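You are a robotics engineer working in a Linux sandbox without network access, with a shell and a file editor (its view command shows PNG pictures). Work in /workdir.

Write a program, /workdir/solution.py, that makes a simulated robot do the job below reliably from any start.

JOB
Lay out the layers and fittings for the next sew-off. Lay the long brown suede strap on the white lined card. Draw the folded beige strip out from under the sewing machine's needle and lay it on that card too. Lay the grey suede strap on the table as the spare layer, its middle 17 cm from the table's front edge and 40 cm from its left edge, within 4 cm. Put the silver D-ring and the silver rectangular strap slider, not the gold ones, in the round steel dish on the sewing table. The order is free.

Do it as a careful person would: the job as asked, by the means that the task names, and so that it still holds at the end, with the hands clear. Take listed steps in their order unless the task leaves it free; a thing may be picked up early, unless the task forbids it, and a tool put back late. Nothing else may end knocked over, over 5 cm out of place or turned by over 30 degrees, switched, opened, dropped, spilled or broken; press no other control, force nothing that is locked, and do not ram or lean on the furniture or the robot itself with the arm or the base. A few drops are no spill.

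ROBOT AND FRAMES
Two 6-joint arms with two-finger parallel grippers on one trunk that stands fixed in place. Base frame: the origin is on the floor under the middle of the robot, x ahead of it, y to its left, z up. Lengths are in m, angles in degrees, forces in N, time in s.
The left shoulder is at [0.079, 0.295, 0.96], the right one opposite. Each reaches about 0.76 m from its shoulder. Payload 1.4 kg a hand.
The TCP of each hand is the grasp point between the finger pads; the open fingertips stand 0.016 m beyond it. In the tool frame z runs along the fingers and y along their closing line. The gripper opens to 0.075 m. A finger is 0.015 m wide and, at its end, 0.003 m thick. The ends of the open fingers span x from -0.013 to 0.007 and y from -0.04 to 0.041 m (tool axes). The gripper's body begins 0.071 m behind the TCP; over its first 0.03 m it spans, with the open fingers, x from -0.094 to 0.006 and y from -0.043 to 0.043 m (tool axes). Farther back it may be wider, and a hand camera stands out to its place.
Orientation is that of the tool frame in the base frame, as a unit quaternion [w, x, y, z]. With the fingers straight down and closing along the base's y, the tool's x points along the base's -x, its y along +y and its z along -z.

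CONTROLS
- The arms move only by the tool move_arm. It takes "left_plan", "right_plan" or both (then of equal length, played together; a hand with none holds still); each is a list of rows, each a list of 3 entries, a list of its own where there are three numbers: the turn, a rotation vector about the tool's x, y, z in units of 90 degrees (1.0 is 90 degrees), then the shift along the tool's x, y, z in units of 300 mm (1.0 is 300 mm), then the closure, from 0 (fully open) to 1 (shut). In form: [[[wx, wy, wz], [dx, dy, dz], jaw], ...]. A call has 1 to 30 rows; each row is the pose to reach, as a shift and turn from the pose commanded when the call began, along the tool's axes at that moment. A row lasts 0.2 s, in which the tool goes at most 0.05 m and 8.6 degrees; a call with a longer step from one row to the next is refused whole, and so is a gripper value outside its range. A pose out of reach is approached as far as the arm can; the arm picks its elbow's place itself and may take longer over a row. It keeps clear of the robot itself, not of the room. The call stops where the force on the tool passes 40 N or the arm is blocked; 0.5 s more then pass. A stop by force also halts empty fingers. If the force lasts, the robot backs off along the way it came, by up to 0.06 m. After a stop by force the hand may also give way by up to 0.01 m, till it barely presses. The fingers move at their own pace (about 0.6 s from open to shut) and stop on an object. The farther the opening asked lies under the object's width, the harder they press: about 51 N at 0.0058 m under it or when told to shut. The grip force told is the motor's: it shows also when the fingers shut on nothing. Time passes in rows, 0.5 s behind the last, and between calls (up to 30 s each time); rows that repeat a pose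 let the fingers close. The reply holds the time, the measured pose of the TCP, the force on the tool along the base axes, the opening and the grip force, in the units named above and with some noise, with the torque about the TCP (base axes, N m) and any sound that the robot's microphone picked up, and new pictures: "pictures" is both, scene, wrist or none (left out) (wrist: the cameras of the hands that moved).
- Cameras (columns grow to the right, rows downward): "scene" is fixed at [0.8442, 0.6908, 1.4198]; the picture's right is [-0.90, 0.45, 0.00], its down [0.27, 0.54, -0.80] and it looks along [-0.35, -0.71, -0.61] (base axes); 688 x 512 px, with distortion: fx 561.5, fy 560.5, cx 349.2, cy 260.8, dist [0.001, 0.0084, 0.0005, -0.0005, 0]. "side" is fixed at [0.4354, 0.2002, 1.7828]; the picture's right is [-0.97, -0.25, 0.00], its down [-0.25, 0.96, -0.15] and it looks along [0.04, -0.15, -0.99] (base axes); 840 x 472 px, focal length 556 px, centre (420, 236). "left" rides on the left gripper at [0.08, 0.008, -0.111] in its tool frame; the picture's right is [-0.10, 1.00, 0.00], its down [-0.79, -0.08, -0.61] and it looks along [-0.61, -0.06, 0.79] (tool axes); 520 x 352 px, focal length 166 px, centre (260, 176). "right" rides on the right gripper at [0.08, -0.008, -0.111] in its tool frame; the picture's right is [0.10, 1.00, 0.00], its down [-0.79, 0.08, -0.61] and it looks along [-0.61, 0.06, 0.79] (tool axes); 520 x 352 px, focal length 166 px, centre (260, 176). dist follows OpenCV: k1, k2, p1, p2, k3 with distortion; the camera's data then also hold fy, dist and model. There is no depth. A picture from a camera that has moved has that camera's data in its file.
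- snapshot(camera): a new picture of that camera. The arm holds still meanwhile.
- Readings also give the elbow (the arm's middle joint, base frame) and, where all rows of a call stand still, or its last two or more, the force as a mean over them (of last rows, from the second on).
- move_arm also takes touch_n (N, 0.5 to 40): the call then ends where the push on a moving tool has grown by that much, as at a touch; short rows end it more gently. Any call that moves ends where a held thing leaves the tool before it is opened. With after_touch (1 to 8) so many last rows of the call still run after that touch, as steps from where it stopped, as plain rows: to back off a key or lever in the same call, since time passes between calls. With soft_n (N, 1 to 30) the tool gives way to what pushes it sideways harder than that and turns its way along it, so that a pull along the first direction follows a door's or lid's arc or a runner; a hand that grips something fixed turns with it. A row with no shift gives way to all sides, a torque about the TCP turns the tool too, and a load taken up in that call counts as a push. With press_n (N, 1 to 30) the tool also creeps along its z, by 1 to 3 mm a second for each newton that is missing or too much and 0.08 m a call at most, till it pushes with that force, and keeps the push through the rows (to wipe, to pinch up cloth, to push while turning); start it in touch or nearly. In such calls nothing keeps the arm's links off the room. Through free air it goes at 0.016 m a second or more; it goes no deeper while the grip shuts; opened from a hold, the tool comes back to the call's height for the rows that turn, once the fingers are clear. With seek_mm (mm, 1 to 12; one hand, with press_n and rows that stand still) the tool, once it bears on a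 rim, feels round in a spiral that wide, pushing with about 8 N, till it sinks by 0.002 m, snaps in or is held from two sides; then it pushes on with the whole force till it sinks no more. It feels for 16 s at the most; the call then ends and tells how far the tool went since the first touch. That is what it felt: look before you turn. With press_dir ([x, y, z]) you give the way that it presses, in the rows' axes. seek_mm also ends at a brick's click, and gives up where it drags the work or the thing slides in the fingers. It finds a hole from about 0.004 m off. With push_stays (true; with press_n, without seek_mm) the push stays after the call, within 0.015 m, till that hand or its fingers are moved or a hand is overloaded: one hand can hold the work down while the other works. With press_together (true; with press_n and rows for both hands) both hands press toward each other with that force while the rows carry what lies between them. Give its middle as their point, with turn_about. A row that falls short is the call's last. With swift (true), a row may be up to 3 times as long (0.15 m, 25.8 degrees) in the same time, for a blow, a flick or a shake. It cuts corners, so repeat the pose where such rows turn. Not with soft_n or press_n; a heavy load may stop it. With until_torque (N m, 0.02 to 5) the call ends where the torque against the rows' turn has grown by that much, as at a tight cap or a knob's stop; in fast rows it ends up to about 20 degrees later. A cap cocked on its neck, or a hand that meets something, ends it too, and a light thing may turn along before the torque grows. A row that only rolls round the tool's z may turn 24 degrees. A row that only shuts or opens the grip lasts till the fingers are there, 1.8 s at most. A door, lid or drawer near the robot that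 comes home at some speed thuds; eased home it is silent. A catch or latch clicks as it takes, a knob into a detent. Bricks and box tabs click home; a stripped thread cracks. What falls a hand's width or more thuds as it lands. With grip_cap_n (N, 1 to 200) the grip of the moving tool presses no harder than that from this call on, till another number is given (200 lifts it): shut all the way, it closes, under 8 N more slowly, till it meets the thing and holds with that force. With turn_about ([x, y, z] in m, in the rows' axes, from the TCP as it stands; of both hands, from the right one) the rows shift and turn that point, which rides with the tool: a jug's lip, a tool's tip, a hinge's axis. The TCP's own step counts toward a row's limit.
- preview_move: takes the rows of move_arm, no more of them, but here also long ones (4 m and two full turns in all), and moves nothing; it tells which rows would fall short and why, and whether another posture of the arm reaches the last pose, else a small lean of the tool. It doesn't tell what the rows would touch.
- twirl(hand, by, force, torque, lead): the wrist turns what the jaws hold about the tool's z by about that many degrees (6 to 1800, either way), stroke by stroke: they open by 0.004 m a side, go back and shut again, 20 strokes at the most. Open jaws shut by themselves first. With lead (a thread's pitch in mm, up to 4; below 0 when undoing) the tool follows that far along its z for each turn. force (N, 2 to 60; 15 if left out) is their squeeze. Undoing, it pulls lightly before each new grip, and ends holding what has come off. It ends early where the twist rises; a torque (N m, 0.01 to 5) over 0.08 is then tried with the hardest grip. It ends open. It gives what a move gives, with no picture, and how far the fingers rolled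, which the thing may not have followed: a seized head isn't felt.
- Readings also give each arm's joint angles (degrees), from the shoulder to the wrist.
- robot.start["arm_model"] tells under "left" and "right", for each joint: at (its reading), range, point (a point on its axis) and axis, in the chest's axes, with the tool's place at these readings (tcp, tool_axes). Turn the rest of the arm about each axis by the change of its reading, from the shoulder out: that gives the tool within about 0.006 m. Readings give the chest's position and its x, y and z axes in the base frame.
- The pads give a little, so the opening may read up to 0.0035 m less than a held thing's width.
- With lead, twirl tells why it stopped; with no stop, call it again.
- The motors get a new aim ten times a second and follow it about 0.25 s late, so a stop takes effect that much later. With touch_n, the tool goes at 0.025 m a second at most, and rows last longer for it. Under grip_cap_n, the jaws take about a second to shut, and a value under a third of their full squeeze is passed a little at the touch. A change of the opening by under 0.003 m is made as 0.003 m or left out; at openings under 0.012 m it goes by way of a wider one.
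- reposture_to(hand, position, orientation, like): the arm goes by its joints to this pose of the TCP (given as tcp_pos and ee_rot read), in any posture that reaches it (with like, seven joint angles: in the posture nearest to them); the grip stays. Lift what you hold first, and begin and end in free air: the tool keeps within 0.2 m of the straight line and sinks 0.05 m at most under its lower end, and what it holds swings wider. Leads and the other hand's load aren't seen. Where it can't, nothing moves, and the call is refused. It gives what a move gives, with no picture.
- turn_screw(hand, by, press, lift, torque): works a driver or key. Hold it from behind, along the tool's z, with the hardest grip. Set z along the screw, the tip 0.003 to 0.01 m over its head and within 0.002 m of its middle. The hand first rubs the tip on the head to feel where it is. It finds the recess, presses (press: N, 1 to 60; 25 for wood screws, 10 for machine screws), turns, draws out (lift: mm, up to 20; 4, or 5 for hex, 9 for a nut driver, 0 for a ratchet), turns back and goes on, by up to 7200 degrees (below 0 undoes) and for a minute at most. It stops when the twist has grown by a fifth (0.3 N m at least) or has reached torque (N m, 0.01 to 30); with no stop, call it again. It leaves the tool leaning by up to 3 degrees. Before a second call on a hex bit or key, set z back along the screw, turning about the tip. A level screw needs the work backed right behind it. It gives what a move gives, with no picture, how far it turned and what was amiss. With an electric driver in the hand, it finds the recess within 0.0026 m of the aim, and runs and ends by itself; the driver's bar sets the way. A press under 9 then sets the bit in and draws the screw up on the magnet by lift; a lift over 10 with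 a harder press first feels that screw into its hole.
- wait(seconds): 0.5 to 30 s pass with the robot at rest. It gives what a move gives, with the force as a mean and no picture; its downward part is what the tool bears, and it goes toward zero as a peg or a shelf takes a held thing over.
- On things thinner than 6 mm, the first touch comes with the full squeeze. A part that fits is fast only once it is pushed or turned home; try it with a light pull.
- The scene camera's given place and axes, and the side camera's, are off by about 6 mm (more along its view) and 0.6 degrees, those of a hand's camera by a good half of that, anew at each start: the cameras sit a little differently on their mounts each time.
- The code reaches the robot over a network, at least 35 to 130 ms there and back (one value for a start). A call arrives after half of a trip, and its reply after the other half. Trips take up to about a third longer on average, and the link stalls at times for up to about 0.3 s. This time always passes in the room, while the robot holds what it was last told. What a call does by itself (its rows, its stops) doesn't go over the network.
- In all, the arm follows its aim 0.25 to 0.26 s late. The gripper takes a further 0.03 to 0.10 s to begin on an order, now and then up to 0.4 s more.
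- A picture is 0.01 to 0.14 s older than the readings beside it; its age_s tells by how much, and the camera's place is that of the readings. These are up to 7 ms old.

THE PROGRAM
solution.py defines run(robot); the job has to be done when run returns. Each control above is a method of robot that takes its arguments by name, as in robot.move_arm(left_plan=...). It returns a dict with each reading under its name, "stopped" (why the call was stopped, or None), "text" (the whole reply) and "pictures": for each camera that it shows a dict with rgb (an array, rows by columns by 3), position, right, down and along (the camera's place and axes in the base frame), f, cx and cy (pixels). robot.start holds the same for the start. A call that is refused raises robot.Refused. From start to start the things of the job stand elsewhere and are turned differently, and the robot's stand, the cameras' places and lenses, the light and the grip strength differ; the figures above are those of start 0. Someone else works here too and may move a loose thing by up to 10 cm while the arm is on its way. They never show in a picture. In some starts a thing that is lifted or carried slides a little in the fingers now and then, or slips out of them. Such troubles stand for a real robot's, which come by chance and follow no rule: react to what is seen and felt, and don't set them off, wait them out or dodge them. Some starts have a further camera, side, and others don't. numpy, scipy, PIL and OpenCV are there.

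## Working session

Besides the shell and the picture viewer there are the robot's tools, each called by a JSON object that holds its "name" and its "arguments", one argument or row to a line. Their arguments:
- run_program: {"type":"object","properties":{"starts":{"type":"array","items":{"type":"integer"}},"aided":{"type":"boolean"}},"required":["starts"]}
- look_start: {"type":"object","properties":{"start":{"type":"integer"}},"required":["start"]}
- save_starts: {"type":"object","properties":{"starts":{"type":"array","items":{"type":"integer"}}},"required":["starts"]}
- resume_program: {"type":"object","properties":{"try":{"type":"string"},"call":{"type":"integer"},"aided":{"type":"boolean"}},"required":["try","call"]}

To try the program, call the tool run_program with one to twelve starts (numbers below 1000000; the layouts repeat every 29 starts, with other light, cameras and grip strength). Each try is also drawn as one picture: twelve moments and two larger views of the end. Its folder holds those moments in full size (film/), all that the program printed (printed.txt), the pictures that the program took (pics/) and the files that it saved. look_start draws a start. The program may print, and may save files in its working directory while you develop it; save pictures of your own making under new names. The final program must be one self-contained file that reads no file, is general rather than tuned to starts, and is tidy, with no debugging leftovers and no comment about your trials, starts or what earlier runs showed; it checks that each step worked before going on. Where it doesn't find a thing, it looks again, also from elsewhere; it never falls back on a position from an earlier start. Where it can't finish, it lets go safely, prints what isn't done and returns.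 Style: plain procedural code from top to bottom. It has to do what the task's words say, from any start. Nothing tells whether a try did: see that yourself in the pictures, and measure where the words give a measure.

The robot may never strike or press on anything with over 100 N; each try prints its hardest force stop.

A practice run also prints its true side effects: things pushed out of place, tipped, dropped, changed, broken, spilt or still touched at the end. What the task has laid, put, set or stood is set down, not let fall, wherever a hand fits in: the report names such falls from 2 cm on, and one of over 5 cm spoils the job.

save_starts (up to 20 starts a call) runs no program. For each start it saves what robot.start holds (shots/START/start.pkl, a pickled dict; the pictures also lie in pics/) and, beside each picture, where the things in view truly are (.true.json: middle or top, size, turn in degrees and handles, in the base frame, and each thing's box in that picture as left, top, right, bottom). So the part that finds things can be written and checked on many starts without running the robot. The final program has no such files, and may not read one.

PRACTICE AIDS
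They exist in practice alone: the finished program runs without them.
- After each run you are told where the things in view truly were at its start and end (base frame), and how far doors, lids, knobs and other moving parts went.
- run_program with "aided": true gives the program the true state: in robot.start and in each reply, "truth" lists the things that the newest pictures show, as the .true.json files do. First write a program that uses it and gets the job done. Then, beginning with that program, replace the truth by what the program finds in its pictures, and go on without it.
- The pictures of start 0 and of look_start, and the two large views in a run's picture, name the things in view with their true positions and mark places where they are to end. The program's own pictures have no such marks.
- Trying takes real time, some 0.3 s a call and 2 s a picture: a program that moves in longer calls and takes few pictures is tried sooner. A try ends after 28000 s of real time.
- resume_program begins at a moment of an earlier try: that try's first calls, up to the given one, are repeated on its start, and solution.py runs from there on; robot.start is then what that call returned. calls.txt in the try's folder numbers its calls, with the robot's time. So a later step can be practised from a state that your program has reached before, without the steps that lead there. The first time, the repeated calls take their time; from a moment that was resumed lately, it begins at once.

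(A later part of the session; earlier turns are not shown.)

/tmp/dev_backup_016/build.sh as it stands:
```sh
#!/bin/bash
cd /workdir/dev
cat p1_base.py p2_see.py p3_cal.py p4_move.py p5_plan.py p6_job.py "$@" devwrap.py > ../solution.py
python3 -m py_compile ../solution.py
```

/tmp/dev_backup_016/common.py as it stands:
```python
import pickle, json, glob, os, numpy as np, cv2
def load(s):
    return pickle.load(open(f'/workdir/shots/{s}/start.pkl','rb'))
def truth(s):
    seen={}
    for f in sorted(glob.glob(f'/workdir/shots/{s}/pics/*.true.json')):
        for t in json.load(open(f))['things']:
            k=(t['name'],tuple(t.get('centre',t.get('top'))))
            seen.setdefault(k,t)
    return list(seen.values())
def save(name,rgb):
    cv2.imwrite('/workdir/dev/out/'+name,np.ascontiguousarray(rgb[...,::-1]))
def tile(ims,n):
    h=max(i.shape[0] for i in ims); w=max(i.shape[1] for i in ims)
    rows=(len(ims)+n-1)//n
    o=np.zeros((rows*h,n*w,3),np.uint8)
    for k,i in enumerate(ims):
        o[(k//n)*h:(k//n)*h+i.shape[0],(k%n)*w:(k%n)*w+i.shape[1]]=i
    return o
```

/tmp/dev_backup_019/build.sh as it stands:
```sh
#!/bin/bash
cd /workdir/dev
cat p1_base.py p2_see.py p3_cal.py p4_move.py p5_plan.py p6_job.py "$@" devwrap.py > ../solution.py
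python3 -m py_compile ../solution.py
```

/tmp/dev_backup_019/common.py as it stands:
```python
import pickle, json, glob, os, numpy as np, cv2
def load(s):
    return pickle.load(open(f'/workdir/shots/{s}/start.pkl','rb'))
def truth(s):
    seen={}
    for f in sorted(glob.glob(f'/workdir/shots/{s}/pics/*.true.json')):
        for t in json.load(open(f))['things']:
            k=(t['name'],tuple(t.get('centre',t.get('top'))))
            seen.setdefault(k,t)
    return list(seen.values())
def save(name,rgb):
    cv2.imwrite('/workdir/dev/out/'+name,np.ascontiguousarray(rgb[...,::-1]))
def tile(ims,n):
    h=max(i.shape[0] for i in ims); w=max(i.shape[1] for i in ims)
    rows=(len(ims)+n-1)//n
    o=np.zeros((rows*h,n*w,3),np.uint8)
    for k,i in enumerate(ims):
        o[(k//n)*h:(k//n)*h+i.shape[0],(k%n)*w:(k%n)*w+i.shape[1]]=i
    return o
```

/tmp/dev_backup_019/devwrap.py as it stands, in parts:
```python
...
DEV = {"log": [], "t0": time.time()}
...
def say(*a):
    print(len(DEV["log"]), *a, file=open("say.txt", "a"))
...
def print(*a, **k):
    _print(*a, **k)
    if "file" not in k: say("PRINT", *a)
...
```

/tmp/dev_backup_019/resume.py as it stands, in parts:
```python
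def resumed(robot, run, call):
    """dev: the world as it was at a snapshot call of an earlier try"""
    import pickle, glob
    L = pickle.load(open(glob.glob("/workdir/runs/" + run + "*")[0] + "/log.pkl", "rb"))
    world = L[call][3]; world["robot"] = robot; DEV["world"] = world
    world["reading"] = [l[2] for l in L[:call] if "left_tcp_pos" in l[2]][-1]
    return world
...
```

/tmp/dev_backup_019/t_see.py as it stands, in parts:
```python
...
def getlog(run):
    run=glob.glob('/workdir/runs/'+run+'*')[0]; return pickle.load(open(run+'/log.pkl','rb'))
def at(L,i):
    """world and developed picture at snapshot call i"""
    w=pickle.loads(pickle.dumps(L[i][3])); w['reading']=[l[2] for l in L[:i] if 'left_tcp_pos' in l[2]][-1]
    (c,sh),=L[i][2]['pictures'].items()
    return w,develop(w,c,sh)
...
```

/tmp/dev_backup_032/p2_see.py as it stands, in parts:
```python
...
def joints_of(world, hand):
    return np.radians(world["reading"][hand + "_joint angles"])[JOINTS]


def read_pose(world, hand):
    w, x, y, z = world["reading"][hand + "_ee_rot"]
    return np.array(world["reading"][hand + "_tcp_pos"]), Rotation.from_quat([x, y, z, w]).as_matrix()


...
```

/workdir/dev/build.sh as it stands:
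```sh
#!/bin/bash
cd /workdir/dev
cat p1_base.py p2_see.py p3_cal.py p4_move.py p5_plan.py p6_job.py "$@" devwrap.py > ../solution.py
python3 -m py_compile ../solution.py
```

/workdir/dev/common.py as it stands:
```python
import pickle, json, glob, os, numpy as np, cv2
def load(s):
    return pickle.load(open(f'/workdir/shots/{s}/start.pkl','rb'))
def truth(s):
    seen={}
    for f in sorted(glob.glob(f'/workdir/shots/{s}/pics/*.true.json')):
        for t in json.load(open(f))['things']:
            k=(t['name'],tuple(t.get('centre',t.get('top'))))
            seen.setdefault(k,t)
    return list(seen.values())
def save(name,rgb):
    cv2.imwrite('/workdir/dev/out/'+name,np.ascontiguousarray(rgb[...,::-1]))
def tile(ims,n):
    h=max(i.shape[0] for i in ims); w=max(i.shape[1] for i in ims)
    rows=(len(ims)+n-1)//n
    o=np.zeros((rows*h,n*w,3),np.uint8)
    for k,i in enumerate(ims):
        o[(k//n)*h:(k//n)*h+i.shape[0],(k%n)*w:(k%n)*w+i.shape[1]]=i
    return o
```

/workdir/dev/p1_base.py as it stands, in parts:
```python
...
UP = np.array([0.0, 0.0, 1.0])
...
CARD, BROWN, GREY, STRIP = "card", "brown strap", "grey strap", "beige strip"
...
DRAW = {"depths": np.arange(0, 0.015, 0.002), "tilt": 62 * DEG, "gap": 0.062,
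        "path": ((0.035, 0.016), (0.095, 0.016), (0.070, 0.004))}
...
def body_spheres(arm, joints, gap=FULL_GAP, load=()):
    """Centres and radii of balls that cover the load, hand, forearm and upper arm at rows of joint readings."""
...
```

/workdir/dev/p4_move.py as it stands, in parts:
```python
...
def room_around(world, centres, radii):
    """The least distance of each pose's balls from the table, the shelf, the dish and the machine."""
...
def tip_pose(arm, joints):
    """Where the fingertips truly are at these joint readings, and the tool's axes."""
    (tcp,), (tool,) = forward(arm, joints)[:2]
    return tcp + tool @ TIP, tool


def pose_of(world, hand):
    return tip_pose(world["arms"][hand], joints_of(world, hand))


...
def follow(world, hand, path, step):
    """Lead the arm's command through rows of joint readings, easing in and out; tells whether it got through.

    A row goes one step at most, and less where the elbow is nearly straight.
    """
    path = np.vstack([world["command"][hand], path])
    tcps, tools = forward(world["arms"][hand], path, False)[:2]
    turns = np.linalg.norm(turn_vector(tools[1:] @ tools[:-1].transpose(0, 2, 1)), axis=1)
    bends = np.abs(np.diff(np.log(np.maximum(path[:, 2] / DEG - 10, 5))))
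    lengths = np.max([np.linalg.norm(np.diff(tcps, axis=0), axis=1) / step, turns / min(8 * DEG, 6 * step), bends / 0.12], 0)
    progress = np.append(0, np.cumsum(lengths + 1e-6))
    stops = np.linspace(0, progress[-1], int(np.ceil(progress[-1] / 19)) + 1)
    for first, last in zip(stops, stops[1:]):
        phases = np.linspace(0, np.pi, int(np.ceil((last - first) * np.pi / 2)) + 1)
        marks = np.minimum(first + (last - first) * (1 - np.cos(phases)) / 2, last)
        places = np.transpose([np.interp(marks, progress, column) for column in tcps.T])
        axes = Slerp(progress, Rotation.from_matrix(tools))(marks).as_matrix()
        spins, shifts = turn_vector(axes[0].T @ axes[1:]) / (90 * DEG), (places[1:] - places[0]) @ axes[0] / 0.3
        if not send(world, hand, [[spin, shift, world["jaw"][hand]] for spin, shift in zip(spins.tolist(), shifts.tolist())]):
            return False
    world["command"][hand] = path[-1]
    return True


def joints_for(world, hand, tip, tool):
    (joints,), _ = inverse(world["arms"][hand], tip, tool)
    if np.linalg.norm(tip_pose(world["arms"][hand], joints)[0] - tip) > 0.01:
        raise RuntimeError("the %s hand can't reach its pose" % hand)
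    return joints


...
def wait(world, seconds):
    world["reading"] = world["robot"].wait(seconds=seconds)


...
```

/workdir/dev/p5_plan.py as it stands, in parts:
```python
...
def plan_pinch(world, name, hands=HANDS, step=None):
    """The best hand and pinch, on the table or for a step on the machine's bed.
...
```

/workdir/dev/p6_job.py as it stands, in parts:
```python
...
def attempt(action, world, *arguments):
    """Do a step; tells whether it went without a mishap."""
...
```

```bash
cd /workdir/runs && grep -n -B8 -A8 "STOP\|Mishap" 034_start238/say.txt | cut -c1-220; echo ------; grep -n -B10 -A14 "Mishap" 034_start245/say.txt | cut -c1-220; cd ../dev; python3 score.py 034; cat calls.py trf.py jj.py
```

```text
63-153 touch [-0.0004  0.      0.0043] 2 0.017
64-154 gap 0.0049 52.9 [ 0.0017 -0.0043  0.005 ]
65-155 lay cost 0.0 tilt 5 heading 0
66-165 touch [ 0.0015 -0.0003  0.006 ] 2 0.021
67-168 release 0.0049 [ 0.001  -0.0022  0.0139]
68-172   find scene grey strap (array([0.499, 0.209, 0.004]), 0.9)
69-172 ===== beige strip
70-172 pinch beige strip left cost 1.7 tilt 66 offset -0.049
71:175 STOP stopped in row 19 (left hand): the arm was blocked; the commanded pose is now the measured one
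72-175 SHORT []
73:175 PRINT Mishap: the left hand was stopped (stopped in row 19 (left hand): the arm was blocked; the commanded pose is now the measured one).
74-180   find scene card (array([0.522, 0.11 , 2.648]), 0.62)
75-180 ===== beige strip
76-191 strip end [ 0.6917 -0.0498  0.0036] 0.8407228039964934 [ 0.36  -0.662]
77-191 pinch beige strip right cost 1.8 tilt 64 offset -0.051
78-201 touch [ 0.0019  0.001  -0.0027] 1 0.016
79-203 gap 0.0376 4.9 [ 0.0048  0.0025 -0.0023]
80-207 drawn 0.0376 [-0.0699 -0.0001  0.0034]
81-210 pinch beige strip right cost 2.0 tilt 41 offset -0.029
------
45-105 touch [-0.0004  0.0002  0.0008] 1 0.011
46-108 release 0.0298 [-0.0015  0.      0.0027]
47-114   find right dish (array([ 0.502, -0.27 , -0.133]), np.float64(0.96))
48-114   in dish strap slider (array([ 0.497, -0.292,  0.312]), 0.78)
49-114 ===== brown strap
50-114 pinch brown strap left cost 0.3 tilt 25 offset 0.000
51-118   find left brown strap (array([0.559, 0.258, 0.077]), 0.93)
52-118 pinch brown strap left cost 0.2 tilt 25 offset 0.000
53-125 touch [-0.003  -0.0006  0.0047] 2 0.013
54-126 gap 0.0 41.7 [ 0.0128 -0.0017  0.0065]
55:126 PRINT Mishap: the fingers missed the brown strap.
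56-131   find scene brown strap (array([0.549, 0.306, 0.181]), 0.9)
57-131   find scene card (array([0.576, 0.06 , 3.007]), 0.96)
58-132   find side brown strap (array([0.549, 0.306, 0.181]), 0.82)
59-132   find side card (array([0.576, 0.06 , 3.007]), 0.88)
60-136   find left brown strap (array([0.549, 0.306, 0.181]), 0.9)
61-136   find left card (array([0.576, 0.06 , 3.007]), 0.97)
62-139   find left brown strap (array([0.549, 0.306, 0.181]), 0.89)
63-139   find left card (array([0.576, 0.06 , 3.007]), 0.89)
64-142   find left brown strap (array([0.547, 0.306, 0.207]), 0.91)
65-142   find left card (array([0.576, 0.06 , 3.007]), 0.58)
66-142 ===== brown strap
67-142 pinch brown strap left cost 0.3 tilt 25 offset 0.000
68-145   find left brown strap (array([0.551, 0.306, 0.181]), 0.92)
69-145 pinch brown strap left cost 0.2 tilt 25 offset 0.000
034_start236 gre: strip -120,-164 brown 2,11 card 1/0° | end: strip 3,-20 brown -4,12 card 3/0°
034_start237 gre: strip 338,58 brown 1,-16 card 0/0° | end: strip -4,12 brown 0,-20 card 3/0°
034_start238 gre: strip -281,35 brown 6,14 card 1/0° | end: strip 0,-18 brown 6,15 card 2/-2°
034_start240 gre: strip -330,-149 brown 2,16 card 0/0° | end: strip -8,-24 brown 2,16 card 0/0°
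034_start245 gre: strip 239,-28 brown -2,-15 card 0/0° | end: strip -2,16 brown -3,-17 card 2/0°
034_start246 gre: strip 243,-130 brown 1,-14 card 1/0° | end: strip -2,18 brown 1,-13 card 1/0°
from t_see import *
run=glob.glob('/workdir/runs/'+sys.argv[1]+'*')[0]; L=pickle.load(open(run+'/log.pkl','rb'))
np.set_printoptions(suppress=True,linewidth=200)
prev=L[0][2]; W=None
for i,(n,k,r,snap) in enumerate(L):
    if snap: W=snap
    if n=='move_arm':
        h='left' if 'left_plan' in k else 'right'; rows=k[h+'_plan']
        if int(sys.argv[2])<=i<=int(sys.argv[3]):
            _,R=read_pose({'reading':prev},h); d=R@np.array(rows[-1][1])*300
            W['reading']=r; tip,tool=pose_of(W,h)
            print(i,h[0],len(rows),'cmd',d.round(1),'got',((np.array(r[h+'_tcp_pos'])-prev[h+'_tcp_pos'])*1000).round(1),'tip',(tip*1000).round(1),'F',r[h+'_force'],'gap',r[h+'_finger_gap'],r[h+'_finger_force'],{a:b for a,b in k.items() if 'plan' not in a},(r['stopped'] or '')[:70])
        prev=r
# trf.py RUN lo hi NAME.. : truth and tip per call
from t_see import *
run=glob.glob('/workdir/runs/'+sys.argv[1]+'*')[0]; L=pickle.load(open(run+'/log.pkl','rb')); W=None; h='left'
np.set_printoptions(suppress=True,linewidth=200)
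for i,(n,k,r,snap) in enumerate(L):
    if snap: W=snap
    if n=='move_arm': h='left' if 'left_plan' in k else 'right'
    if int(sys.argv[2])<=i<=int(sys.argv[3]) and 'left_tcp_pos' in r:
        W['reading']=r; tip,tool=pose_of(W,h); f=lambda p:((np.array(p)-[0,0,0.76])*1000).round().astype(int)
        print(i,n[:4],h[0],'t%.0f'%r['time_s'],'tip',f(tip),'y',tool[:,1].round(2),'gap',r[h+'_finger_gap'],'F',np.round(r[h+'_force']).astype(int),*[(t['name'][:6],*f(t['centre']).tolist(),t.get('yaw')) for t in r.get('truth') or [] if any(a in t['name'] for a in sys.argv[4:])], r.get('sound') or '')
from t_see import *
run=glob.glob('/workdir/runs/'+sys.argv[1]+'*')[0]; L=pickle.load(open(run+'/log.pkl','rb'))
np.set_printoptions(suppress=True,linewidth=200)
for i,(n,k,r,snap) in enumerate(L):
    if int(sys.argv[2])<=i<=int(sys.argv[3]) and n=='move_arm':
        h='left' if 'left_plan' in k else 'right'; rows=k[h+'_plan']
        print(i,h[0],len(rows),np.round(np.array(rows[-1][0])*90),r[h+'_joint angles'],r[h+'_elbow'],r[h+'_moment'], r['time_s'])
        if len(sys.argv)>4: print(r['text'])
```

```bash
cd /workdir/dev; python3 calls.py 034_start238 168 196; python3 jj.py 034_start238 172 178;  python3 jj.py 034_start238 175 175 x | tail -30; echo; python3 trf.py 034_start245 116 132 "suede strap"
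```

```text
168 l 2 cmd [0. 0. 0.] got [-0.6  0.8  0.6] tip [500.7 211.  773.5] F [-0.8, 0.3, 0.1] gap 0.046 0.0 {'grip_cap_n': 200} 
169 l 7 cmd [-6.4  1.3 64.4] got [-6.   1.3 60.3] tip [493.8 212.2 834.4] F [2.1, -0.3, -1.1] gap 0.046 0.1 {} 
170 l 15 cmd [-193.6  246.9  159.7] got [-194.5  247.3  161.2] tip [300.2 474.6 999.5] F [2.7, 0.4, -0.4] gap 0.046 0.1 {} 
172 l 22 cmd [ 300.5 -501.1 -185.5] got [ 303.6 -498.1 -175.3] tip [610.3 -47.2 844.5] F [-8.6, 7.0, 2.3] gap 0.046 0.1 {} 
173 l 2 cmd [0. 0. 0.] got [ 0.4 -1.4  1.4] tip [610.6 -48.8 845.9] F [-4.0, 3.0, 1.0] gap 0.0619 0.1 {'grip_cap_n': 200} 
174 l 19 cmd [97.4 -2.7 -2.5] got [ 87.   -3.4 -35.6] tip [694.7 -49.2 808.4] F [7.5, -4.3, -2.0] gap 0.0619 0.0 {} stopped in row 19 (left hand): the arm was blocked; the commanded pose
176 l 2 cmd [0. 0. 0.] got [ 9.7 -5.8 22.1] tip [704.2 -54.6 832.2] F [8.9, -6.0, -1.4] gap 0.0619 0.0 {'grip_cap_n': 200} 
177 l 22 cmd [-73.6  26.9  53.5] got [-84.4  37.6  27.8] tip [622.8 -19.8 860.4] F [-2.9, 2.0, -3.1] gap 0.0619 0.1 {} 
178 l 20 cmd [-318.4  477.3  161.3] got [-319.1  470.7  157.7] tip [297.6 474.3 998.3] F [-2.8, -3.3, -3.3] gap 0.0619 0.1 {} 
182 r 19 cmd [287.6 419.  -58.7] got [288.2 416.4 -54.6] tip [603.6 -53.4 932.6] F [-8.1, -4.9, -1.8] gap 0.0749 0.0 {} 
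185 r 5 cmd [  6.5 -35.7   0.7] got [  5.6 -31.4  -9.4] tip [607.1 -80.5 921.5] F [6.2, 3.6, -1.0] gap 0.0749 0.0 {} 
188 r 6 cmd [-6.7 44.6 -1.4] got [-4.8 41.  10.8] tip [604.4 -44.2 933.9] F [-7.9, -5.5, -3.0] gap 0.0749 0.0 {} 
191 r 12 cmd [  7.3  -6.2 -89.5] got [  7.9  -5.6 -84.5] tip [614.1 -51.5 851.6] F [-1.9, -1.4, 1.3] gap 0.0749 0.1 {} 
192 r 2 cmd [-4.9  1.9 -9.7] got [ -5.7   1.2 -12.4] tip [608.  -49.7 839.2] F [0.5, -1.5, 1.9] gap 0.0749 0.0 {} 
193 r 2 cmd [0. 0. 0.] got [-0.7  1.2  0.2] tip [607.1 -48.9 839.1] F [-1.5, -2.1, 1.3] gap 0.0616 0.1 {'grip_cap_n': 200} 
194 r 14 cmd [99.4 -4.8 11.1] got [96.8 -1.9 10.7] tip [705.4 -48.7 847.7] F [-7.0, -2.7, 0.8] gap 0.0616 0.0 {} 
195 r 1 cmd [-1.2 -0.9 -7.6] got [-0.1 -1.1 -6.4] tip [704.8 -49.2 842.2] F [-3.8, -1.2, 1.8] gap 0.0616 0.1 {} 
196 r 1 cmd [-0.9 -0.4 -5. ] got [-0.4  0.1 -3.2] tip [704.5 -49.3 839.1] F [-1.4, 0.0, 2.1] gap 0.0616 0.1 {} 
172 l 22 [ 29. -54.  52.] [35.4, 53.7, 0.0, 81.5, -16.4, 105.1, 1.7] [0.25, 0.165, 1.1159] [-0.01, 0.01, 0.05] 276.1
173 l 2 [0 0 0] [35.4, 53.7, 0.0, 81.3, -16.4, 104.7, 1.6] [0.25, 0.165, 1.1159] [-0.03, 0.01, 0.06] 277.0
174 l 19 [ 0.  0. -0.] [30.7, 85.1, 0.0, 23.1, 14.3, 100.2, -0.6] [0.303, 0.156, 0.982] [0.04, 0.06, -0.02] 281.9
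176 l 2 [0 0 0] [30.7, 84.3, 0.0, 22.7, 11.4, 100.2, -0.6] [0.3029, 0.156, 0.9859] [0.02, 0.06, 0.03] 284.9
177 l 22 [-0. -4. -1.] [31.9, 50.9, 0.0, 82.3, -14.1, 101.2, -0.3] [0.2511, 0.1809, 1.1261] [0.03, 0.06, -0.08] 289.9
178 l 20 [-29.  54. -52.] [-36.3, 6.2, 0.0, 91.4, 75.1, 88.1, -1.1] [0.0991, 0.3289, 1.2222] [0.01, -0.01, 0.06] 294.5

116 wait l t207 tip [554 261  58] y [-0.08  1.   -0.  ] gap 0.075 F [-4  2  0] ('suede ', 550, 260, 1, None) ('suede ', 530, 449, 1, None) 
118 move l t209 tip [559 260  45] y [-0.08  1.   -0.  ] gap 0.075 F [-2  1  1] ('suede ', 550, 260, 1, None) ('suede ', 530, 449, 1, None) 
119 move l t210 tip [559 260  45] y [-0.08  1.   -0.  ] gap 0.067 F [-3  0  1] ('suede ', 550, 260, 1, None) ('suede ', 530, 449, 1, None) 
120 move l t211 tip [562 258  21] y [-0.08  1.   -0.01] gap 0.067 F [-1  1  1] ('suede ', 550, 260, 1, None) ('suede ', 530, 449, 1, None) 
121 move l t212 tip [558 257  13] y [-0.07  1.   -0.  ] gap 0.067 F [0 0 2] ('suede ', 550, 260, 1, None) ('suede ', 530, 449, 1, None) 
122 move l t213 tip [555 257   5] y [-0.07  1.    0.  ] gap 0.067 F [-4  1  2] ('suede ', 550, 260, 1, None) ('suede ', 530, 449, 1, None) 
123 move l t214 tip [556 258   6] y [-0.07  1.    0.  ] gap 0.067 F [-2  0  4] ('suede ', 550, 260, 1, None) ('suede ', 530, 449, 1, None) 
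124 move l t214 tip [556 257   5] y [-0.07  1.    0.  ] gap 0.067 F [-10   1   8] ('suede ', 550, 260, 1, None) ('suede ', 530, 449, 1, None) 
125 move l t216 tip [571 256   7] y [-0.08  1.   -0.01] gap 0.0 F [0 0 3] ('suede ', 555, 278, 2, None) ('suede ', 530, 449, 1, None) 
126 wait l t219 tip [571 256   7] y [-0.08  1.   -0.01] gap 0.0 F [0 0 4] ('suede ', 555, 278, 2, None) ('suede ', 530, 449, 1, None) 
127 move l t220 tip [573 255   7] y [-0.08  1.   -0.01] gap 0.0546 F [-2  0  3] ('suede ', 555, 304, 2, None) ('suede ', 530, 449, 1, None) 
128 move l t222 tip [545 254  54] y [-0.08  1.   -0.01] gap 0.0546 F [ 5  0 -1] ('suede ', 542, 306, 1, None) ('suede ', 530, 449, 1, None) 
129 move l t226 tip [300 474 240] y [-0.58  0.82  0.02] gap 0.0546 F [-1 -2 -2] ('suede ', 542, 306, 1, None) ('suede ', 530, 449, 1, None) 
132 move l t231 tip [533 260 142] y [-0.01  1.   -0.  ] gap 0.0546 F [-8  1 -2] ('suede ', 542, 306, 1, None) ('suede ', 530, 449, 1, None) 
```

```bash
cd /workdir/dev; cat > t_sway.py <<'EOF'
from t_see import *
import re
np.set_printoptions(suppress=True,linewidth=200)
rows=[]
for run in sorted(sum([glob.glob('/workdir/runs/'+a+'*') for a in sys.argv[1:]],[])):
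    try: L=pickle.load(open(run+'/log.pkl','rb'))
    except Exception: continue
    prev=L[0][2]
    for i,(n,k,r,snap) in enumerate(L):
        if n=='move_arm':
            h='left' if 'left_plan' in k else 'right'; R=k[h+'_plan']
            e0,e1=prev[h+'_joint angles'][3],r[h+'_joint angles'][3]
            if e1<42 and e0>50:
                _,T=read_pose({'reading':prev},h); d=T@np.array(R[-1][1])*300
                got=(np.array(r[h+'_tcp_pos'])-prev[h+'_tcp_pos'])*1000
                rows.append((e1,'%s %d %s rows %d elbow %.0f->%.0f cmd %s miss %s F %s %s'%(run[14:],i,h[0],len(R),e0,e1,d.round(),(got-d).round(),np.round(r[h+'_force']),(r['stopped'] or '')[:50])))
        if 'left_tcp_pos' in r: prev=r
for _,t in sorted(rows): print(t)
EOF
python3 t_sway.py 027 028 029 030 031 032 033 034; python3 - <<'EOF'
import sys; sys.path.insert(0,'/workdir/dev')
from common import *
d=load(0); print(d['arm_model']['left']['range'])
EOF
```

```text
033_start236 176 l rows 29 elbow 82->18 cmd [98. -1. -2.] miss [ 1. -6.  8.] F [-5.  2.  2.] 
027_start220 71 r rows 20 elbow 55->19 cmd [ 31. 173. -29.] miss [ 5. -3. 16.] F [-2. -0.  1.] 
034_start245 207 r rows 29 elbow 81->19 cmd [97. -0. -0.] miss [-1.  5. -4.] F [-3. -2.  0.] 
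031_start216 111 r rows 28 elbow 81->20 cmd [95. -2. -0.] miss [-0.  5.  3.] F [-3. -1.  1.] 
034_start236 181 l rows 29 elbow 81->20 cmd [97.  0. -0.] miss [ 1. -5.  5.] F [ 2. -2.  1.] 
031_start216 139 r rows 29 elbow 80->21 cmd [95. -6.  4.] miss [-1.  5.  3.] F [-4. -1.  1.] 
027_start187 108 r rows 24 elbow 83->22 cmd [97.  1. -0.] miss [1. 6. 5.] F [-7. -3.  2.] 
033_start234 200 r rows 24 elbow 83->23 cmd [97.  0. -2.] miss [2. 7. 6.] F [-3. -0.  2.] 
034_start238 174 l rows 19 elbow 81->23 cmd [97. -3. -3.] miss [-10.  -1. -33.] F [ 8. -4. -2.] stopped in row 19 (left hand): the arm was blocked
027_start220 114 r rows 21 elbow 84->25 cmd [99.  2. -2.] miss [ 2.  6. 10.] F [0. 0. 2.] 
031_start217 302 r rows 19 elbow 61->25 cmd [ 51.  65. -26.] miss [ 2. -0. -3.] F [-10.  -6.   0.] 
031_start217 206 r rows 24 elbow 72->26 cmd [156. 270. -24.] miss [-0. -1. -1.] F [-13.  -4.   0.] 
027_start220 50 r rows 18 elbow 60->26 cmd [ 58. -97.  15.] miss [ 1.  0. -0.] F [-6.  0. -1.] 
033_start236 117 l rows 27 elbow 108->26 cmd [  78. -190.    4.] miss [ 5. -0. 15.] F [ 6. -1.  1.] 
033_start232 71 r rows 20 elbow 72->27 cmd [  2. 143. -30.] miss [ 2. -0. 12.] F [-3. -4.  0.] 
033_start228 37 r rows 20 elbow 82->28 cmd [ 37. 130. -39.] miss [-3.  1. -1.] F [3. 3. 1.] 
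032_start226 70 l rows 15 elbow 62->28 cmd [ 57.  75. -27.] miss [ 3. -1. 10.] F [ 6. -4. -1.] 
033_start236 144 l rows 24 elbow 89->28 cmd [ 237.  -17. -184.] miss [-1.  6.  4.] F [-8. -2. -1.] 
032_start226 85 l rows 20 elbow 52->29 cmd [ -42. -119.   29.] miss [ 4. -0. 12.] F [-5.  5. -0.] 
033_start234 149 l rows 28 elbow 108->29 cmd [  74. -190.    2.] miss [ 5. -1. 19.] F [-3.  3.  0.] 
027_start210 51 r rows 18 elbow 54->29 cmd [ 153. -101.   31.] miss [ 2.  4. 14.] F [-5. -5.  0.] 
032_start228 37 r rows 19 elbow 84->29 cmd [ 38. 137. -39.] miss [-0.  2.  3.] F [4. 3. 2.] 
032_start228 75 r rows 14 elbow 65->31 cmd [-76. 157. -28.] miss [3. 0. 7.] F [1. 1. 0.] 
033_start232 192 r rows 18 elbow 77->31 cmd [-47. 149. -45.] miss [ 3.  2. 14.] F [-4. -6.  0.] 
034_start236 143 l rows 21 elbow 89->32 cmd [ 236.  -17. -183.] miss [-2.  7.  5.] F [-8. -2. -0.] 
033_start228 72 r rows 15 elbow 66->32 cmd [-76. 159. -28.] miss [ 2. -0.  5.] F [-1. -1.  0.] 
031_start214 70 r rows 15 elbow 74->32 cmd [ 70. 109. -28.] miss [ 2. -0.  4.] F [-11.  -4.  -1.] 
034_start246 127 l rows 18 elbow 75->33 cmd [  -6. -179.    4.] miss [ 4. -1. 16.] F [-6.  4.  0.] 
027_start187 189 l rows 23 elbow 88->34 cmd [ 352.  157. -159.] miss [-0.  1.  4.] F [-10.  -5.   0.] 
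034_start245 224 r rows 7 elbow 50->34 cmd [ 21.   0. -10.] miss [-1.  4.  1.] F [-13.  -8.   2.] 
031_start219 137 r rows 7 elbow 50->34 cmd [ 21.   0. -11.] miss [ 2.  0. -1.] F [-10.  -3.  -0.] 
032_start224 112 r rows 16 elbow 83->34 cmd [96. -0. -0.] miss [-1.  4.  5.] F [-9. -4.  0.] 
031_start216 124 r rows 27 elbow 88->34 cmd [329. 464. -96.] miss [ 1. -4.  2.] F [-5. -4. -0.] 
032_start227 72 r rows 15 elbow 62->34 cmd [-13. 230. -29.] miss [ 1.  3. 10.] F [-10.  -5.  -0.] 
033_start236 314 l rows 18 elbow 88->35 cmd [ 233.  102. -158.] miss [-1.  1.  4.] F [-3. -1.  1.] 
031_start217 356 l rows 6 elbow 50->35 cmd [  9. -26.   6.] miss [ 0. -0.  0.] F [-9.  5. -0.] 
033_start236 344 l rows 18 elbow 88->35 cmd [ 234.  101. -158.] miss [-1.  3.  3.] F [-6. -5. -1.] 
033_start232 122 l rows 18 elbow 87->35 cmd [  50. -137.    2.] miss [ 6.  1. 16.] F [-8.  4.  0.] 
027_start204 134 r rows 28 elbow 79->35 cmd [-93.  68. -69.] miss [3. 3. 9.] F [3. 2. 0.] 
031_start217 36 r rows 24 elbow 88->35 cmd [ 246.  303. -183.] miss [ 1. -0.  5.] F [-8. -3. -1.] 
032_start217 164 l rows 7 elbow 51->35 cmd [  4. -30.   1.] miss [1. 1. 1.] F [-11.   6.  -0.] 
033_start236 191 l rows 7 elbow 51->35 cmd [ 21.  -1. -11.] miss [-1. -2.  0.] F [-13.   7.   1.] 
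034_start246 189 r rows 15 elbow 84->35 cmd [94. -0. -1.] miss [1. 7. 7.] F [-17.  -7.   2.] 
033_start236 374 l rows 18 elbow 88->36 cmd [ 234.  102. -156.] miss [-1.  1. -1.] F [-8. -4. -1.] 
031_start217 392 l rows 14 elbow 52->36 cmd [  20. -179.    5.] miss [ 6.  6. 12.] F [-1.  2. -1.] 
033_start234 98 r rows 17 elbow 68->36 cmd [-17. 305. -33.] miss [-0.  0. 12.] F [-7. -7. -0.] 
034_start240 204 r rows 29 elbow 89->36 cmd [-103.  120.  -47.] miss [ 4.  1. 10.] F [3. 2. 1.] 
031_start216 155 r rows 6 elbow 51->36 cmd [ 20.  -0. -11.] miss [-1.  3.  1.] F [-8. -4.  1.] 
032_start217 196 l rows 14 elbow 51->36 cmd [  20. -182.    6.] miss [ 4.  3. 12.] F [-11.   2.  -0.] 
027_start187 125 r rows 7 elbow 52->36 cmd [ 21.   1. -10.] miss [-1.  3.  2.] F [-9. -6.  1.] 
027_start209 169 l rows 10 elbow 61->36 cmd [ 43. -59.  -0.] miss [ 8.  0. 20.] F [-1.  1.  2.] 
027_start210 30 r rows 9 elbow 60->36 cmd [133.  29.   1.] miss [-4.  5. 14.] F [ -6. -14.  -3.] 
033_start236 404 l rows 18 elbow 88->36 cmd [ 234.  101. -157.] miss [-2.  1.  3.] F [-6. -4. -0.] 
031_start219 217 l rows 16 elbow 62->37 cmd [  15. -188.    6.] miss [ 7.  4. 12.] F [-8.  3.  0.] 
032_start229 166 l rows 7 elbow 54->37 cmd [28. 11.  0.] miss [-1. -4.  2.] F [-8.  2.  1.] 
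033_start233 176 l rows 14 elbow 79->37 cmd [97.  6.  3.] miss [-2. -6.  1.] F [-10.   7.   1.] 
033_start237 504 l rows 9 elbow 60->37 cmd [ -14. -165.   -3.] miss [ 3. -2. 10.] F [-2.  3. -0.] 
031_start239 30 r rows 9 elbow 60->37 cmd [106.  38.  -1.] miss [-5.  5. 15.] F [-5. -9. -2.] 
027_start215 37 r rows 17 elbow 96->38 cmd [ 39. 203. -58.] miss [4. 2. 8.] F [-2. -4.  1.] 
033_start236 79 r rows 14 elbow 53->38 cmd [  72. -131.   32.] miss [ 3.  4. 12.] F [-2. -0.  1.] 
033_start237 444 l rows 9 elbow 59->38 cmd [ -14. -165.   -3.] miss [-1. -2.  9.] F [-7.  6. -1.] 
027_start220 133 r rows 6 elbow 53->38 cmd [ 21.   1. -11.] miss [-0.  3.  1.] F [-8. -3.  1.] 
031_start214 36 r rows 25 elbow 88->38 cmd [ 233.  371. -182.] miss [ 2. -1.  6.] F [-4. -2.  0.] 
031_start215 37 r rows 16 elbow 96->38 cmd [ 41. 205. -58.] miss [3. 2. 6.] F [-2. -4.  0.] 
031_start217 248 r rows 14 elbow 85->38 cmd [96.  0. -0.] miss [-0.  5.  5.] F [-10.  -3.   1.] 
034_start236 202 l rows 6 elbow 53->38 cmd [ 21.  -0. -10.] miss [-0. -3.  2.] F [-9.  4.  0.] 
034_start236 90 r rows 14 elbow 53->38 cmd [  72. -131.   32.] miss [ 3.  4. 16.] F [-7. -2. -1.] 
032_start217 108 r rows 13 elbow 85->38 cmd [97.  1. -1.] miss [-0.  6.  5.] F [-9. -4.  1.] 
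031_start217 159 l rows 21 elbow 88->38 cmd [ 252. -287. -155.] miss [0. 2. 4.] F [-9.  4. -0.] 
031_start215 129 l rows 5 elbow 51->39 cmd [ 20.   1. -11.] miss [ 1. -1. -1.] F [-12.   6.  -0.] 
032_start228 134 l rows 5 elbow 50->39 cmd [ 20.  -0. -11.] miss [-0. -0.  1.] F [-6.  3.  0.] 
033_start237 535 l rows 9 elbow 59->39 cmd [ -14. -165.   -4.] miss [ 1. -2.  8.] F [-6.  6. -0.] 
027_start215 333 l rows 9 elbow 59->39 cmd [ 22. -15.  -8.] miss [ 3. -1. 14.] F [-7.  5. -0.] 
032_start227 114 r rows 13 elbow 85->39 cmd [97. -5.  6.] miss [0. 5. 1.] F [-11.  -4.   1.] 
033_start237 291 l rows 11 elbow 62->39 cmd [ -33. -190.   -8.] miss [-0. -2.  1.] F [ 4. -3.  2.] 
032_start217 125 r rows 6 elbow 52->39 cmd [ 21.   1. -10.] miss [-0.  0.  1.] F [-12.  -6.   1.] 
032_start229 111 l rows 13 elbow 81->39 cmd [97.  8.  5.] miss [-2. -6.  2.] F [-9.  6.  1.] 
031_start217 264 r rows 6 elbow 52->39 cmd [ 21.   0. -10.] miss [-1.  1.  1.] F [-14.  -8.   0.] 
031_start221 125 r rows 6 elbow 51->39 cmd [ 21.   1. -10.] miss [-1. -0.  0.] F [-9. -5.  0.] 
027_start209 126 r rows 5 elbow 52->39 cmd [ 20.  -0. -10.] miss [1. 1. 1.] F [-14.  -7.  -1.] 
027_start209 72 r rows 14 elbow 82->39 cmd [ 77. 171. -22.] miss [ 2. -2.  4.] F [3. 1. 2.] 
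027_start220 143 r rows 13 elbow 80->39 cmd [-56.  99. -56.] miss [ 2.  3. 12.] F [ 0. -1. -1.] 
032_start226 111 l rows 13 elbow 85->40 cmd [95. -4.  7.] miss [-1.  0. -3.] F [-9.  3.  1.] 
033_start232 185 r rows 6 elbow 51->40 cmd [ 20.   0. -11.] miss [-0. -1.  1.] F [-8. -3. -0.] 
033_start237 473 l rows 9 elbow 60->40 cmd [ -14. -165.   -3.] miss [-0.  1.  9.] F [-4.  3. -0.] 
032_start228 174 l rows 17 elbow 96->40 cmd [  90. -129.    1.] miss [ 5. -1. 15.] F [-7.  3.  0.] 
033_start232 168 r rows 13 elbow 84->40 cmd [95.  1. -2.] miss [-0.  6.  4.] F [-15.  -9.   0.] 
033_start236 394 r rows 10 elbow 56->40 cmd [   2. -173.   -1.] miss [ 0. -2.  1.] F [ 3. -0.  2.] 
032_start217 36 r rows 23 elbow 88->40 cmd [ 241.  303. -182.] miss [ 0. -1.  7.] F [-4. -2.  1.] 
033_start236 424 r rows 10 elbow 56->40 cmd [   3. -173.   -1.] miss [-1. -1.  2.] F [1. 0. 1.] 
033_start236 279 l rows 17 elbow 88->40 cmd [ 249.  -68. -158.] miss [ 1.  1. 12.] F [-7. -2. -1.] 
032_start227 129 r rows 6 elbow 54->40 cmd [ 21.  -0. -10.] miss [ 1. -0.  1.] F [-15.  -7.   0.] 
033_start236 267 r rows 16 elbow 88->40 cmd [ 246.   16. -156.] miss [ 0. -7.  9.] F [-8.  2. -1.] 
033_start234 217 r rows 5 elbow 55->41 cmd [ 21.   0. -11.] miss [1. 1. 1.] F [-16.  -7.   1.] 
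027_start187 70 r rows 11 elbow 73->41 cmd [ 19. 114. -29.] miss [ 1. -1. 13.] F [-3. -1.  1.] 
032_start226 128 l rows 5 elbow 52->41 cmd [ 20.  -1. -11.] miss [-2. -2. -0.] F [-12.   6.   1.] 
027_start220 176 l rows 16 elbow 96->41 cmd [  81. -123.    2.] miss [ 7.  1. 18.] F [-9.  2.  1.] 
033_start228 121 l rows 19 elbow 96->41 cmd [  67. -185.    1.] miss [ 5. -0. 16.] F [-6.  3.  0.] 
032_start225 128 r rows 5 elbow 52->41 cmd [ 21.   1. -10.] miss [-0.  0.  1.] F [-10.  -5.  -1.] 
031_start216 71 r rows 11 elbow 74->41 cmd [ 21. 113. -29.] miss [ 3.  0. 10.] F [-6. -4.  0.] 
032_start231 171 l rows 17 elbow 76->41 cmd [  10. -188.    1.] miss [ 6.  1. 15.] F [-1.  0. -0.] 
027_start215 72 r rows 15 elbow 62->41 cmd [-67. 199. -27.] miss [ 3. -2.  2.] F [-5. -4.  0.] 
033_start236 304 r rows 10 elbow 56->42 cmd [   2. -173.   -1.] miss [-2. -1.  2.] F [-12.   4.  -1.] 
031_start215 71 r rows 14 elbow 63->42 cmd [-65. 200. -27.] miss [4. 0. 1.] F [-0. -0. -0.] 
032_start231 131 r rows 5 elbow 53->42 cmd [ 20.  -0. -11.] miss [-0.  0. -1.] F [-8. -4.  0.] 
034_start236 125 l rows 20 elbow 102->42 cmd [  49. -201.    4.] miss [ 6.  1. 17.] F [-7.  2.  1.] 
033_start236 239 l rows 8 elbow 67->42 cmd [  6. -28.   1.] miss [ 1. -1.  1.] F [-2.  2.  0.] 
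027_start215 316 l rows 27 elbow 88->42 cmd [ 291. -459. -180.] miss [3. 5. 5.] F [ 4. -0.  1.] 
031_start217 163 r rows 21 elbow 89->42 cmd [ 246.  311. -154.] miss [1. 1. 8.] F [-9. -2. -0.] 
032_start225 184 l rows 8 elbow 55->42 cmd [-1. -6. 71.] miss [ 2.  2. -5.] F [-3.  2. -2.] 
033_start236 364 r rows 10 elbow 56->42 cmd [   2. -173.   -1.] miss [-3. -3.  2.] F [-10.   3.  -1.] 
[[-148.0, 173.0], [-88.0, 118.0], [0.0, 0.0], [2.0, 175.0], [-88.0, 88.0], [2.0, 178.0], [-118.0, 118.0]]
```

```bash
cd /workdir/dev; cat > /tmp/a.py <<'EOF'
import sys; sys.path.insert(0,'/workdir/dev')
from t_see import *
np.set_printoptions(suppress=True,linewidth=200,precision=4)
L=getlog('034_start238')
w,p=at(L,171)
pin=plan_pinch(w,STRIP,step=DRAW); print(pin)
h=pin['hand']; arm=w['arms'][h]
print('err',np.degrees(arm['joint error']).round(1),arm['shift'])
print(np.degrees(joints_for(w,h,pin['tip']+0.014*UP,pin['tool'])).round(1))
print(L[174][2]['text'])
print(L[175][2]['text'])
print(np.degrees(L[174][3]['command'][h]).round(1))
for i in (173,174,175,176):
    w['reading']=L[i][2]; print(i,pose_of(w,h)[0], L[i][2]['left_joint angles'], [ (t['name'],t['centre']) for t in L[i][2].get('truth',[]) if 'strip' in t['name']])
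    c,r=body_spheres(arm,joints_of(w,h),0.062); print(room_around(w,c,r))
EOF
python3 /tmp/a.py; ls ../runs/034_start238/film
```

```text
{'cost': np.float64(1.697016616636548), 'tip': array([ 0.7057, -0.0497,  0.826 ]), 'tool': array([[-0.3827,  0.3386,  0.8596],
       [ 0.1377,  0.9409, -0.3094],
       [-0.9135,  0.    , -0.4067]]), 'tilt': np.float64(1.1519173063162575), 'gap': np.float64(0.062), 'offset': np.float64(-0.049), 'hand': 'left'}
err [-0.5  0.7 -1.8 -2.7 -0.6  5. ] [-0.0158 -0.0013  0.0038]
[30.2 81.5 26.7  9.9 99.7 -0.9]
time_s: 281.9
left_tcp_pos: [0.6871, -0.0369, 0.7981]
left_ee_rot: [0.483, 0.194, 0.852, -0.048]
left_force: [7.5, -4.3, -2.0]
left_moment: [0.04, 0.06, -0.02]
left_finger_gap: 0.0619
left_finger_force: 0.0
left_joint angles: [30.7, 85.1, 0.0, 23.1, 14.3, 100.2, -0.6]
left_elbow: [0.303, 0.156, 0.982]
right_tcp_pos: [0.2968, -0.4653, 1.0115]
right_ee_rot: [0.05, 0.302, 0.952, -0.016]
right_force: [-1.0, 0.5, -0.7]
right_moment: [0.0, -0.02, 0.0]
right_finger_gap: 0.0749
right_finger_force: 0.0
right_joint angles: [-34.9, 8.2, 0.0, 87.9, 77.9, 90.0, 0.3]
right_elbow: [0.107, -0.3329, 1.2209]
left joints allow a turn about the tool's z of: [110.0, -120.0]
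chest position: [-0.0, -0.0, 0.96]
chest axes: [[1.0, 0.0, 0.0], [0.0, 1.0, 0.0], [0.0, 0.0, 1.0]]
stops so far: 1
stopped in row 19 (left hand): the arm was blocked; the commanded pose is now the measured one
time_s: 283.9
left_tcp_pos: [0.6967, -0.0426, 0.8204]
left_ee_rot: [0.512, 0.187, 0.836, -0.058]
left_force: [8.5, -5.6, -0.7]
left_mean force: [9.57, -5.48, -2.97]
left_moment: [0.03, 0.07, -0.03]
left_finger_gap: 0.0619
left_finger_force: 0.1
left_joint angles: [30.7, 84.4, 0.0, 22.4, 11.7, 100.2, -0.6]
left_elbow: [0.3029, 0.156, 0.9859]
right_tcp_pos: [0.2969, -0.4652, 1.0115]
right_ee_rot: [0.05, 0.302, 0.952, -0.016]
right_force: [-0.7, 0.7, -0.1]
right_mean force: [-0.48, 0.64, -0.3]
right_moment: [-0.04, 0.03, -0.03]
right_finger_gap: 0.0749
right_finger_force: 0.0
right_joint angles: [-34.9, 8.2, 0.0, 87.9, 77.9, 90.0, 0.3]
right_elbow: [0.107, -0.3329, 1.2209]
chest position: [-0.0, -0.0, 0.96]
chest axes: [[1.0, 0.0, 0.0], [0.0, 1.0, 0.0], [0.0, 0.0, 1.0]]
stops so far: 1
[ 35.4  54.3  81.1 -16.8 104.5   1.3]
173 [ 0.6106 -0.0488  0.8459] [35.4, 53.7, 0.0, 81.3, -16.4, 104.7, 1.6] [('folded suede strip', [0.752, -0.05, 0.83])]
[0.0319]
174 [ 0.6947 -0.0492  0.8084] [30.7, 85.1, 0.0, 23.1, 14.3, 100.2, -0.6] [('folded suede strip', [0.752, -0.05, 0.83])]
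[-0.0006]
175 [ 0.704  -0.0546  0.8322] [30.7, 84.4, 0.0, 22.4, 11.7, 100.2, -0.6] [('folded suede strip', [0.752, -0.05, 0.83])]
[0.0192]
176 [ 0.7042 -0.0546  0.8322] [30.7, 84.3, 0.0, 22.7, 11.4, 100.2, -0.6] [('folded suede strip', [0.752, -0.05, 0.83])]
[0.0188]
00_0s.png
01_31s.png
02_54s.png
03_66s.png
04_119s.png
05_151s.png
06_189s.png
07_227s.png
08_266s.png
09_295s.png
10_372s.png
11_390s.png
```

```bash
cd /workdir/dev; grep -n "" ../runs/034_start238/calls.txt | sed -n 172,177p | cut -c1-150; cat > x8.py <<'EOF'

def run(robot):
    world = resumed(robot, "034_start238", 171)
    world["reading"] = robot.start
    L = pickle.load(open("/workdir/runs/034_start238/log.pkl", "rb"))
    world["command"] = L[174][3]["command"]; world["jaw"] = L[174][3]["jaw"]; world["parked"] = L[174][3]["parked"]
    hand = "left"; arm = world["arms"][hand]
    back = world["command"][hand].copy()
    goal = np.radians([30.2, 81.5, 26.7, 9.9, 99.7, -0.9])
    say(robot.start["left_joint angles"])
    for rate in (0.12, 0.12, 0.12, 0.08, 0.08, 0.08, 0.12, 0.12, 0.12, 0.08, 0.08, 0.08):
        DEV["rate"] = rate
        ok = attempt(follow, world, hand, goal, 0.012)
        out = [(pose_of(world, hand)[0] - tip_pose(arm, goal)[0]) * 1000]
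        for _ in range(3):
            wait(world, 0.5); out.append((pose_of(world, hand)[0] - tip_pose(arm, goal)[0]) * 1000)
        say(rate, ok, *[o.round() for o in out], world["reading"]["left_joint angles"])
        DEV["rate"] = 0.08
        attempt(follow, world, hand, back, 0.012)
EOF
sed -i 's|bends / 0.12\]|bends / DEV.get("rate", 0.12)]|' p4_move.py; ./build.sh resume.py x8.py; sed -i 's|bends / DEV.get("rate", 0.12)\]|bends / 0.12]|' p4_move.py
```

```text
172:172 276.1 s move_arm
173:173 277.0 s move_arm
174:174 281.9 s move_arm
175:175 283.9 s wait
176:176 284.9 s move_arm
177:177 289.9 s move_arm
```

{"name": "resume_program", "arguments": {
  "try": "034_start238",
  "call": 173
}}

```text
start 238: the program ran to its end; ended at 457 s after 61 calls; force stops 0; side effects: none; picture: runs/035_start238/film.png
truly, at the start (base frame, m): suede strap middle [0.5, 0.21, 0.761], its own corners [[0.424, 0.227, 0.763], [0.427, 0.182, 0.761], [0.576, 0.193, 0.761], [0.573, 0.238, 0.763]], 100% lying open; job card middle [0.519, 0.113, 0.76], turned 152.0 degrees; folded suede strip middle [0.752, -0.05, 0.83], its own corners [[0.807, -0.031, 0.859], [0.807, -0.069, 0.859], [0.805, -0.069, 0.861], [0.805, -0.032, 0.861]], 45% lying open; suede strap middle [0.481, 0.399, 0.761], its own corners [[0.408, 0.427, 0.763], [0.404, 0.382, 0.761], [0.553, 0.37, 0.761], [0.557, 0.415, 0.763]], 100% lying open; sewing table front top [0.46, -0.15, 0.76], turned -90.0 degrees; D-ring middle [0.366, 0.043, 0.762], turned 4.0 degrees; fittings dish middle [0.412, -0.192, 0.781], turned 70.0 degrees; strap slider middle [0.508, 0.003, 0.762], turned -147.0 degrees; zigzag slider middle [0.701, -0.15, 1.001], slid to 0.0 (shut 0.0, open 0.036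); thread tension dial middle [0.71, -0.088, 0.926], turned to -0.0 degrees (shut 0.0, open 240.0); stitch length dial middle [0.702, -0.272, 0.972], turned to 200.0 degrees (shut 0.0, open 250.0); reverse button middle [0.705, -0.272, 0.917], slid to -0.0 (shut 0.0, open 0.007); drop feed knob middle [0.693, -0.255, 0.832], turned to 0.0 degrees (shut 0.0, open 90.0); power switch middle [0.705, -0.282, 0.882], slid to 0.02 (shut 0.0, open 0.02); bobbin winder latch middle [0.729, -0.274, 1.051], slid to 0.0 (shut 0.0, open 0.008)
truly, at the end (base frame, m): suede strap middle [0.508, 0.104, 0.767], its own corners [[0.454, 0.159, 0.761], [0.432, 0.12, 0.761], [0.561, 0.049, 0.766], [0.583, 0.086, 0.768]], 99% lying open; job card middle [0.52, 0.113, 0.76], turned 152.0 degrees; folded suede strip middle [0.752, -0.05, 0.83], its own corners [[0.807, -0.031, 0.859], [0.807, -0.069, 0.859], [0.805, -0.069, 0.861], [0.805, -0.032, 0.861]], 45% lying open; suede strap middle [0.498, 0.213, 0.764], its own corners [[0.423, 0.234, 0.764], [0.423, 0.19, 0.764], [0.572, 0.19, 0.765], [0.572, 0.235, 0.765]], 100% lying open; sewing table front top [0.46, -0.15, 0.76], turned -90.0 degrees; D-ring middle [0.411, -0.165, 0.776], turned -10.0 degrees; fittings dish middle [0.412, -0.192, 0.781], turned 70.0 degrees; strap slider middle [0.41, -0.21, 0.776], turned -150.0 degrees; thread tension dial middle [0.71, -0.088, 0.926], turned to 0.0 degrees (shut 0.0, open 240.0); slide plate middle [0.749, -0.005, 0.821], slid to 0.0 (shut 0.0, open 0.05); presser foot middle [0.759, -0.048, 0.863], slid to 0.0117 (shut 0.0, open 0.012); zigzag slider middle [0.701, -0.15, 1.001], slid to 0.0 (shut 0.0, open 0.036); sewing machine middle [0.755, -0.154, 0.925], turned -90.0 degrees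; presser foot lever middle [0.804, -0.049, 0.934], turned to 83.1 degrees (shut 0.0, open 85.0); doubled suede offcut middle [0.689, 0.149, 0.762], its own corners [[0.735, 0.198, 0.761], [0.754, 0.161, 0.761], [0.749, 0.155, 0.762], [0.73, 0.193, 0.762]], 55% lying open; drop feed knob middle [0.693, -0.255, 0.832], turned to 0.0 degrees (shut 0.0, open 90.0)
truly, parts that move: zigzag slider slides from 0 (shut) to 36 (open) mm: 0 at the start, 0 to 0 on the way, 0 at the end; thread tension dial turns from 0 (shut) to 240 (open) degrees: -0 at the start, -0 to -0 on the way, 0 at the end; stitch length dial turns from 0 (shut) to 250 (open) degrees: 200 at the start, 200 to 200 on the way, 200 at the end; reverse button slides from 0 (shut) to 7 (open) mm: -0 at the start, -0 to -0 on the way, -0 at the end; drop feed knob turns from 0 (shut) to 90 (open) degrees: 0 at the start, 0 to 0 on the way, 0 at the end; power switch slides from 0 (shut) to 20 (open) mm: 20 at the start, 20 to 20 on the way, 20 at the end; bobbin winder latch slides from 0 (shut) to 8 (open) mm: 0 at the start, 0 to 0 on the way, 0 at the end; leather clip jaw turns from 0 (shut) to 28 (open) degrees: -0 at the start, -0 to -0 on the way, -0 at the end
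Mishap: the left hand was stopped (stopped in row 19 (left hand): the arm was blocked; the commanded pose is now the measured one).
```

```bash
cd /workdir/dev; ./build.sh; cut -c1-220 ../runs/035_start238/say.txt
```

```text
1 [35.4, 53.7, 0.0, 81.3, -16.4, 104.7, 1.6]
5 0.12 True [ -5.  -2. -10.] [ -6.  -1. -21.] [-3. -2. -8.] [-3. -2. -8.] [30.5, 82.6, 0.0, 25.7, 10.6, 100.1, -0.6]
10 0.12 True [ -6.   0. -17.] [ -5.  -1. -20.] [-1. -3. -8.] [-1. -3. -9.] [30.5, 83.4, 0.0, 24.7, 10.2, 100.1, -0.7]
15 0.12 True [ -4.  -1. -12.] [ -4.  -1. -16.] [ -4.  -1. -16.] [-1. -3. -9.] [30.5, 84.0, 0.0, 23.5, 10.8, 100.1, -0.7]
20 0.08 True [ -5.  -0. -19.] [ -3.  -2. -13.] [-0. -3. -8.] [-0. -3. -8.] [30.5, 83.9, 0.0, 23.6, 10.7, 100.1, -0.6]
25 0.08 True [ -8.  -0. -21.] [-2. -2. -9.] [-2. -2. -9.] [-1. -2. -7.] [30.5, 83.3, 0.0, 24.3, 11.0, 100.2, -0.6]
30 0.08 True [ -8.   0. -23.] [ -4.  -2. -16.] [-1. -4. -9.] [-1. -4. -9.] [30.6, 84.0, 0.0, 23.4, 11.0, 100.2, -0.6]
35 0.12 True [ -6.  -1. -13.] [ -4.  -3. -11.] [-2. -2. -9.] [-1. -2. -8.] [30.5, 83.1, 0.0, 24.9, 10.5, 100.1, -0.7]
37 STOP stopped in row 19 (left hand): the arm was blocked; the commanded pose is now the measured one
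37 SHORT []
37 PRINT Mishap: the left hand was stopped (stopped in row 19 (left hand): the arm was blocked; the commanded pose is now the measured one).
40 0.12 False [-11.   3. -37.] [-10.   1. -34.] [-1. -4. -8.] [-1. -4. -9.] [30.6, 84.3, 0.0, 22.8, 11.2, 100.1, -0.7]
46 0.12 True [-4. -2.  5.] [ 2. -6. 21.] [ 1. -5. 17.] [ 1. -5. 17.] [30.6, 80.2, 0.0, 27.0, 9.2, 100.2, -0.7]
51 0.08 True [ 2. -5. 22.] [ 2. -5. 19.] [ 2. -5. 19.] [ 2. -4. 19.] [30.4, 80.0, 0.0, 27.1, 9.2, 100.0, -0.5]
56 0.08 True [ 4. -5. 30.] [ 2. -5. 25.] [ 2. -5. 24.] [ 2. -5. 24.] [30.5, 79.0, 0.0, 28.3, 8.4, 100.1, -0.6]
61 0.08 True [ 4. -6. 35.] [ 3. -5. 30.] [ 3. -5. 30.] [ 3. -5. 29.] [30.5, 78.3, 0.0, 29.2, 7.7, 100.1, -0.6]
62 cpu 1 real 380
```

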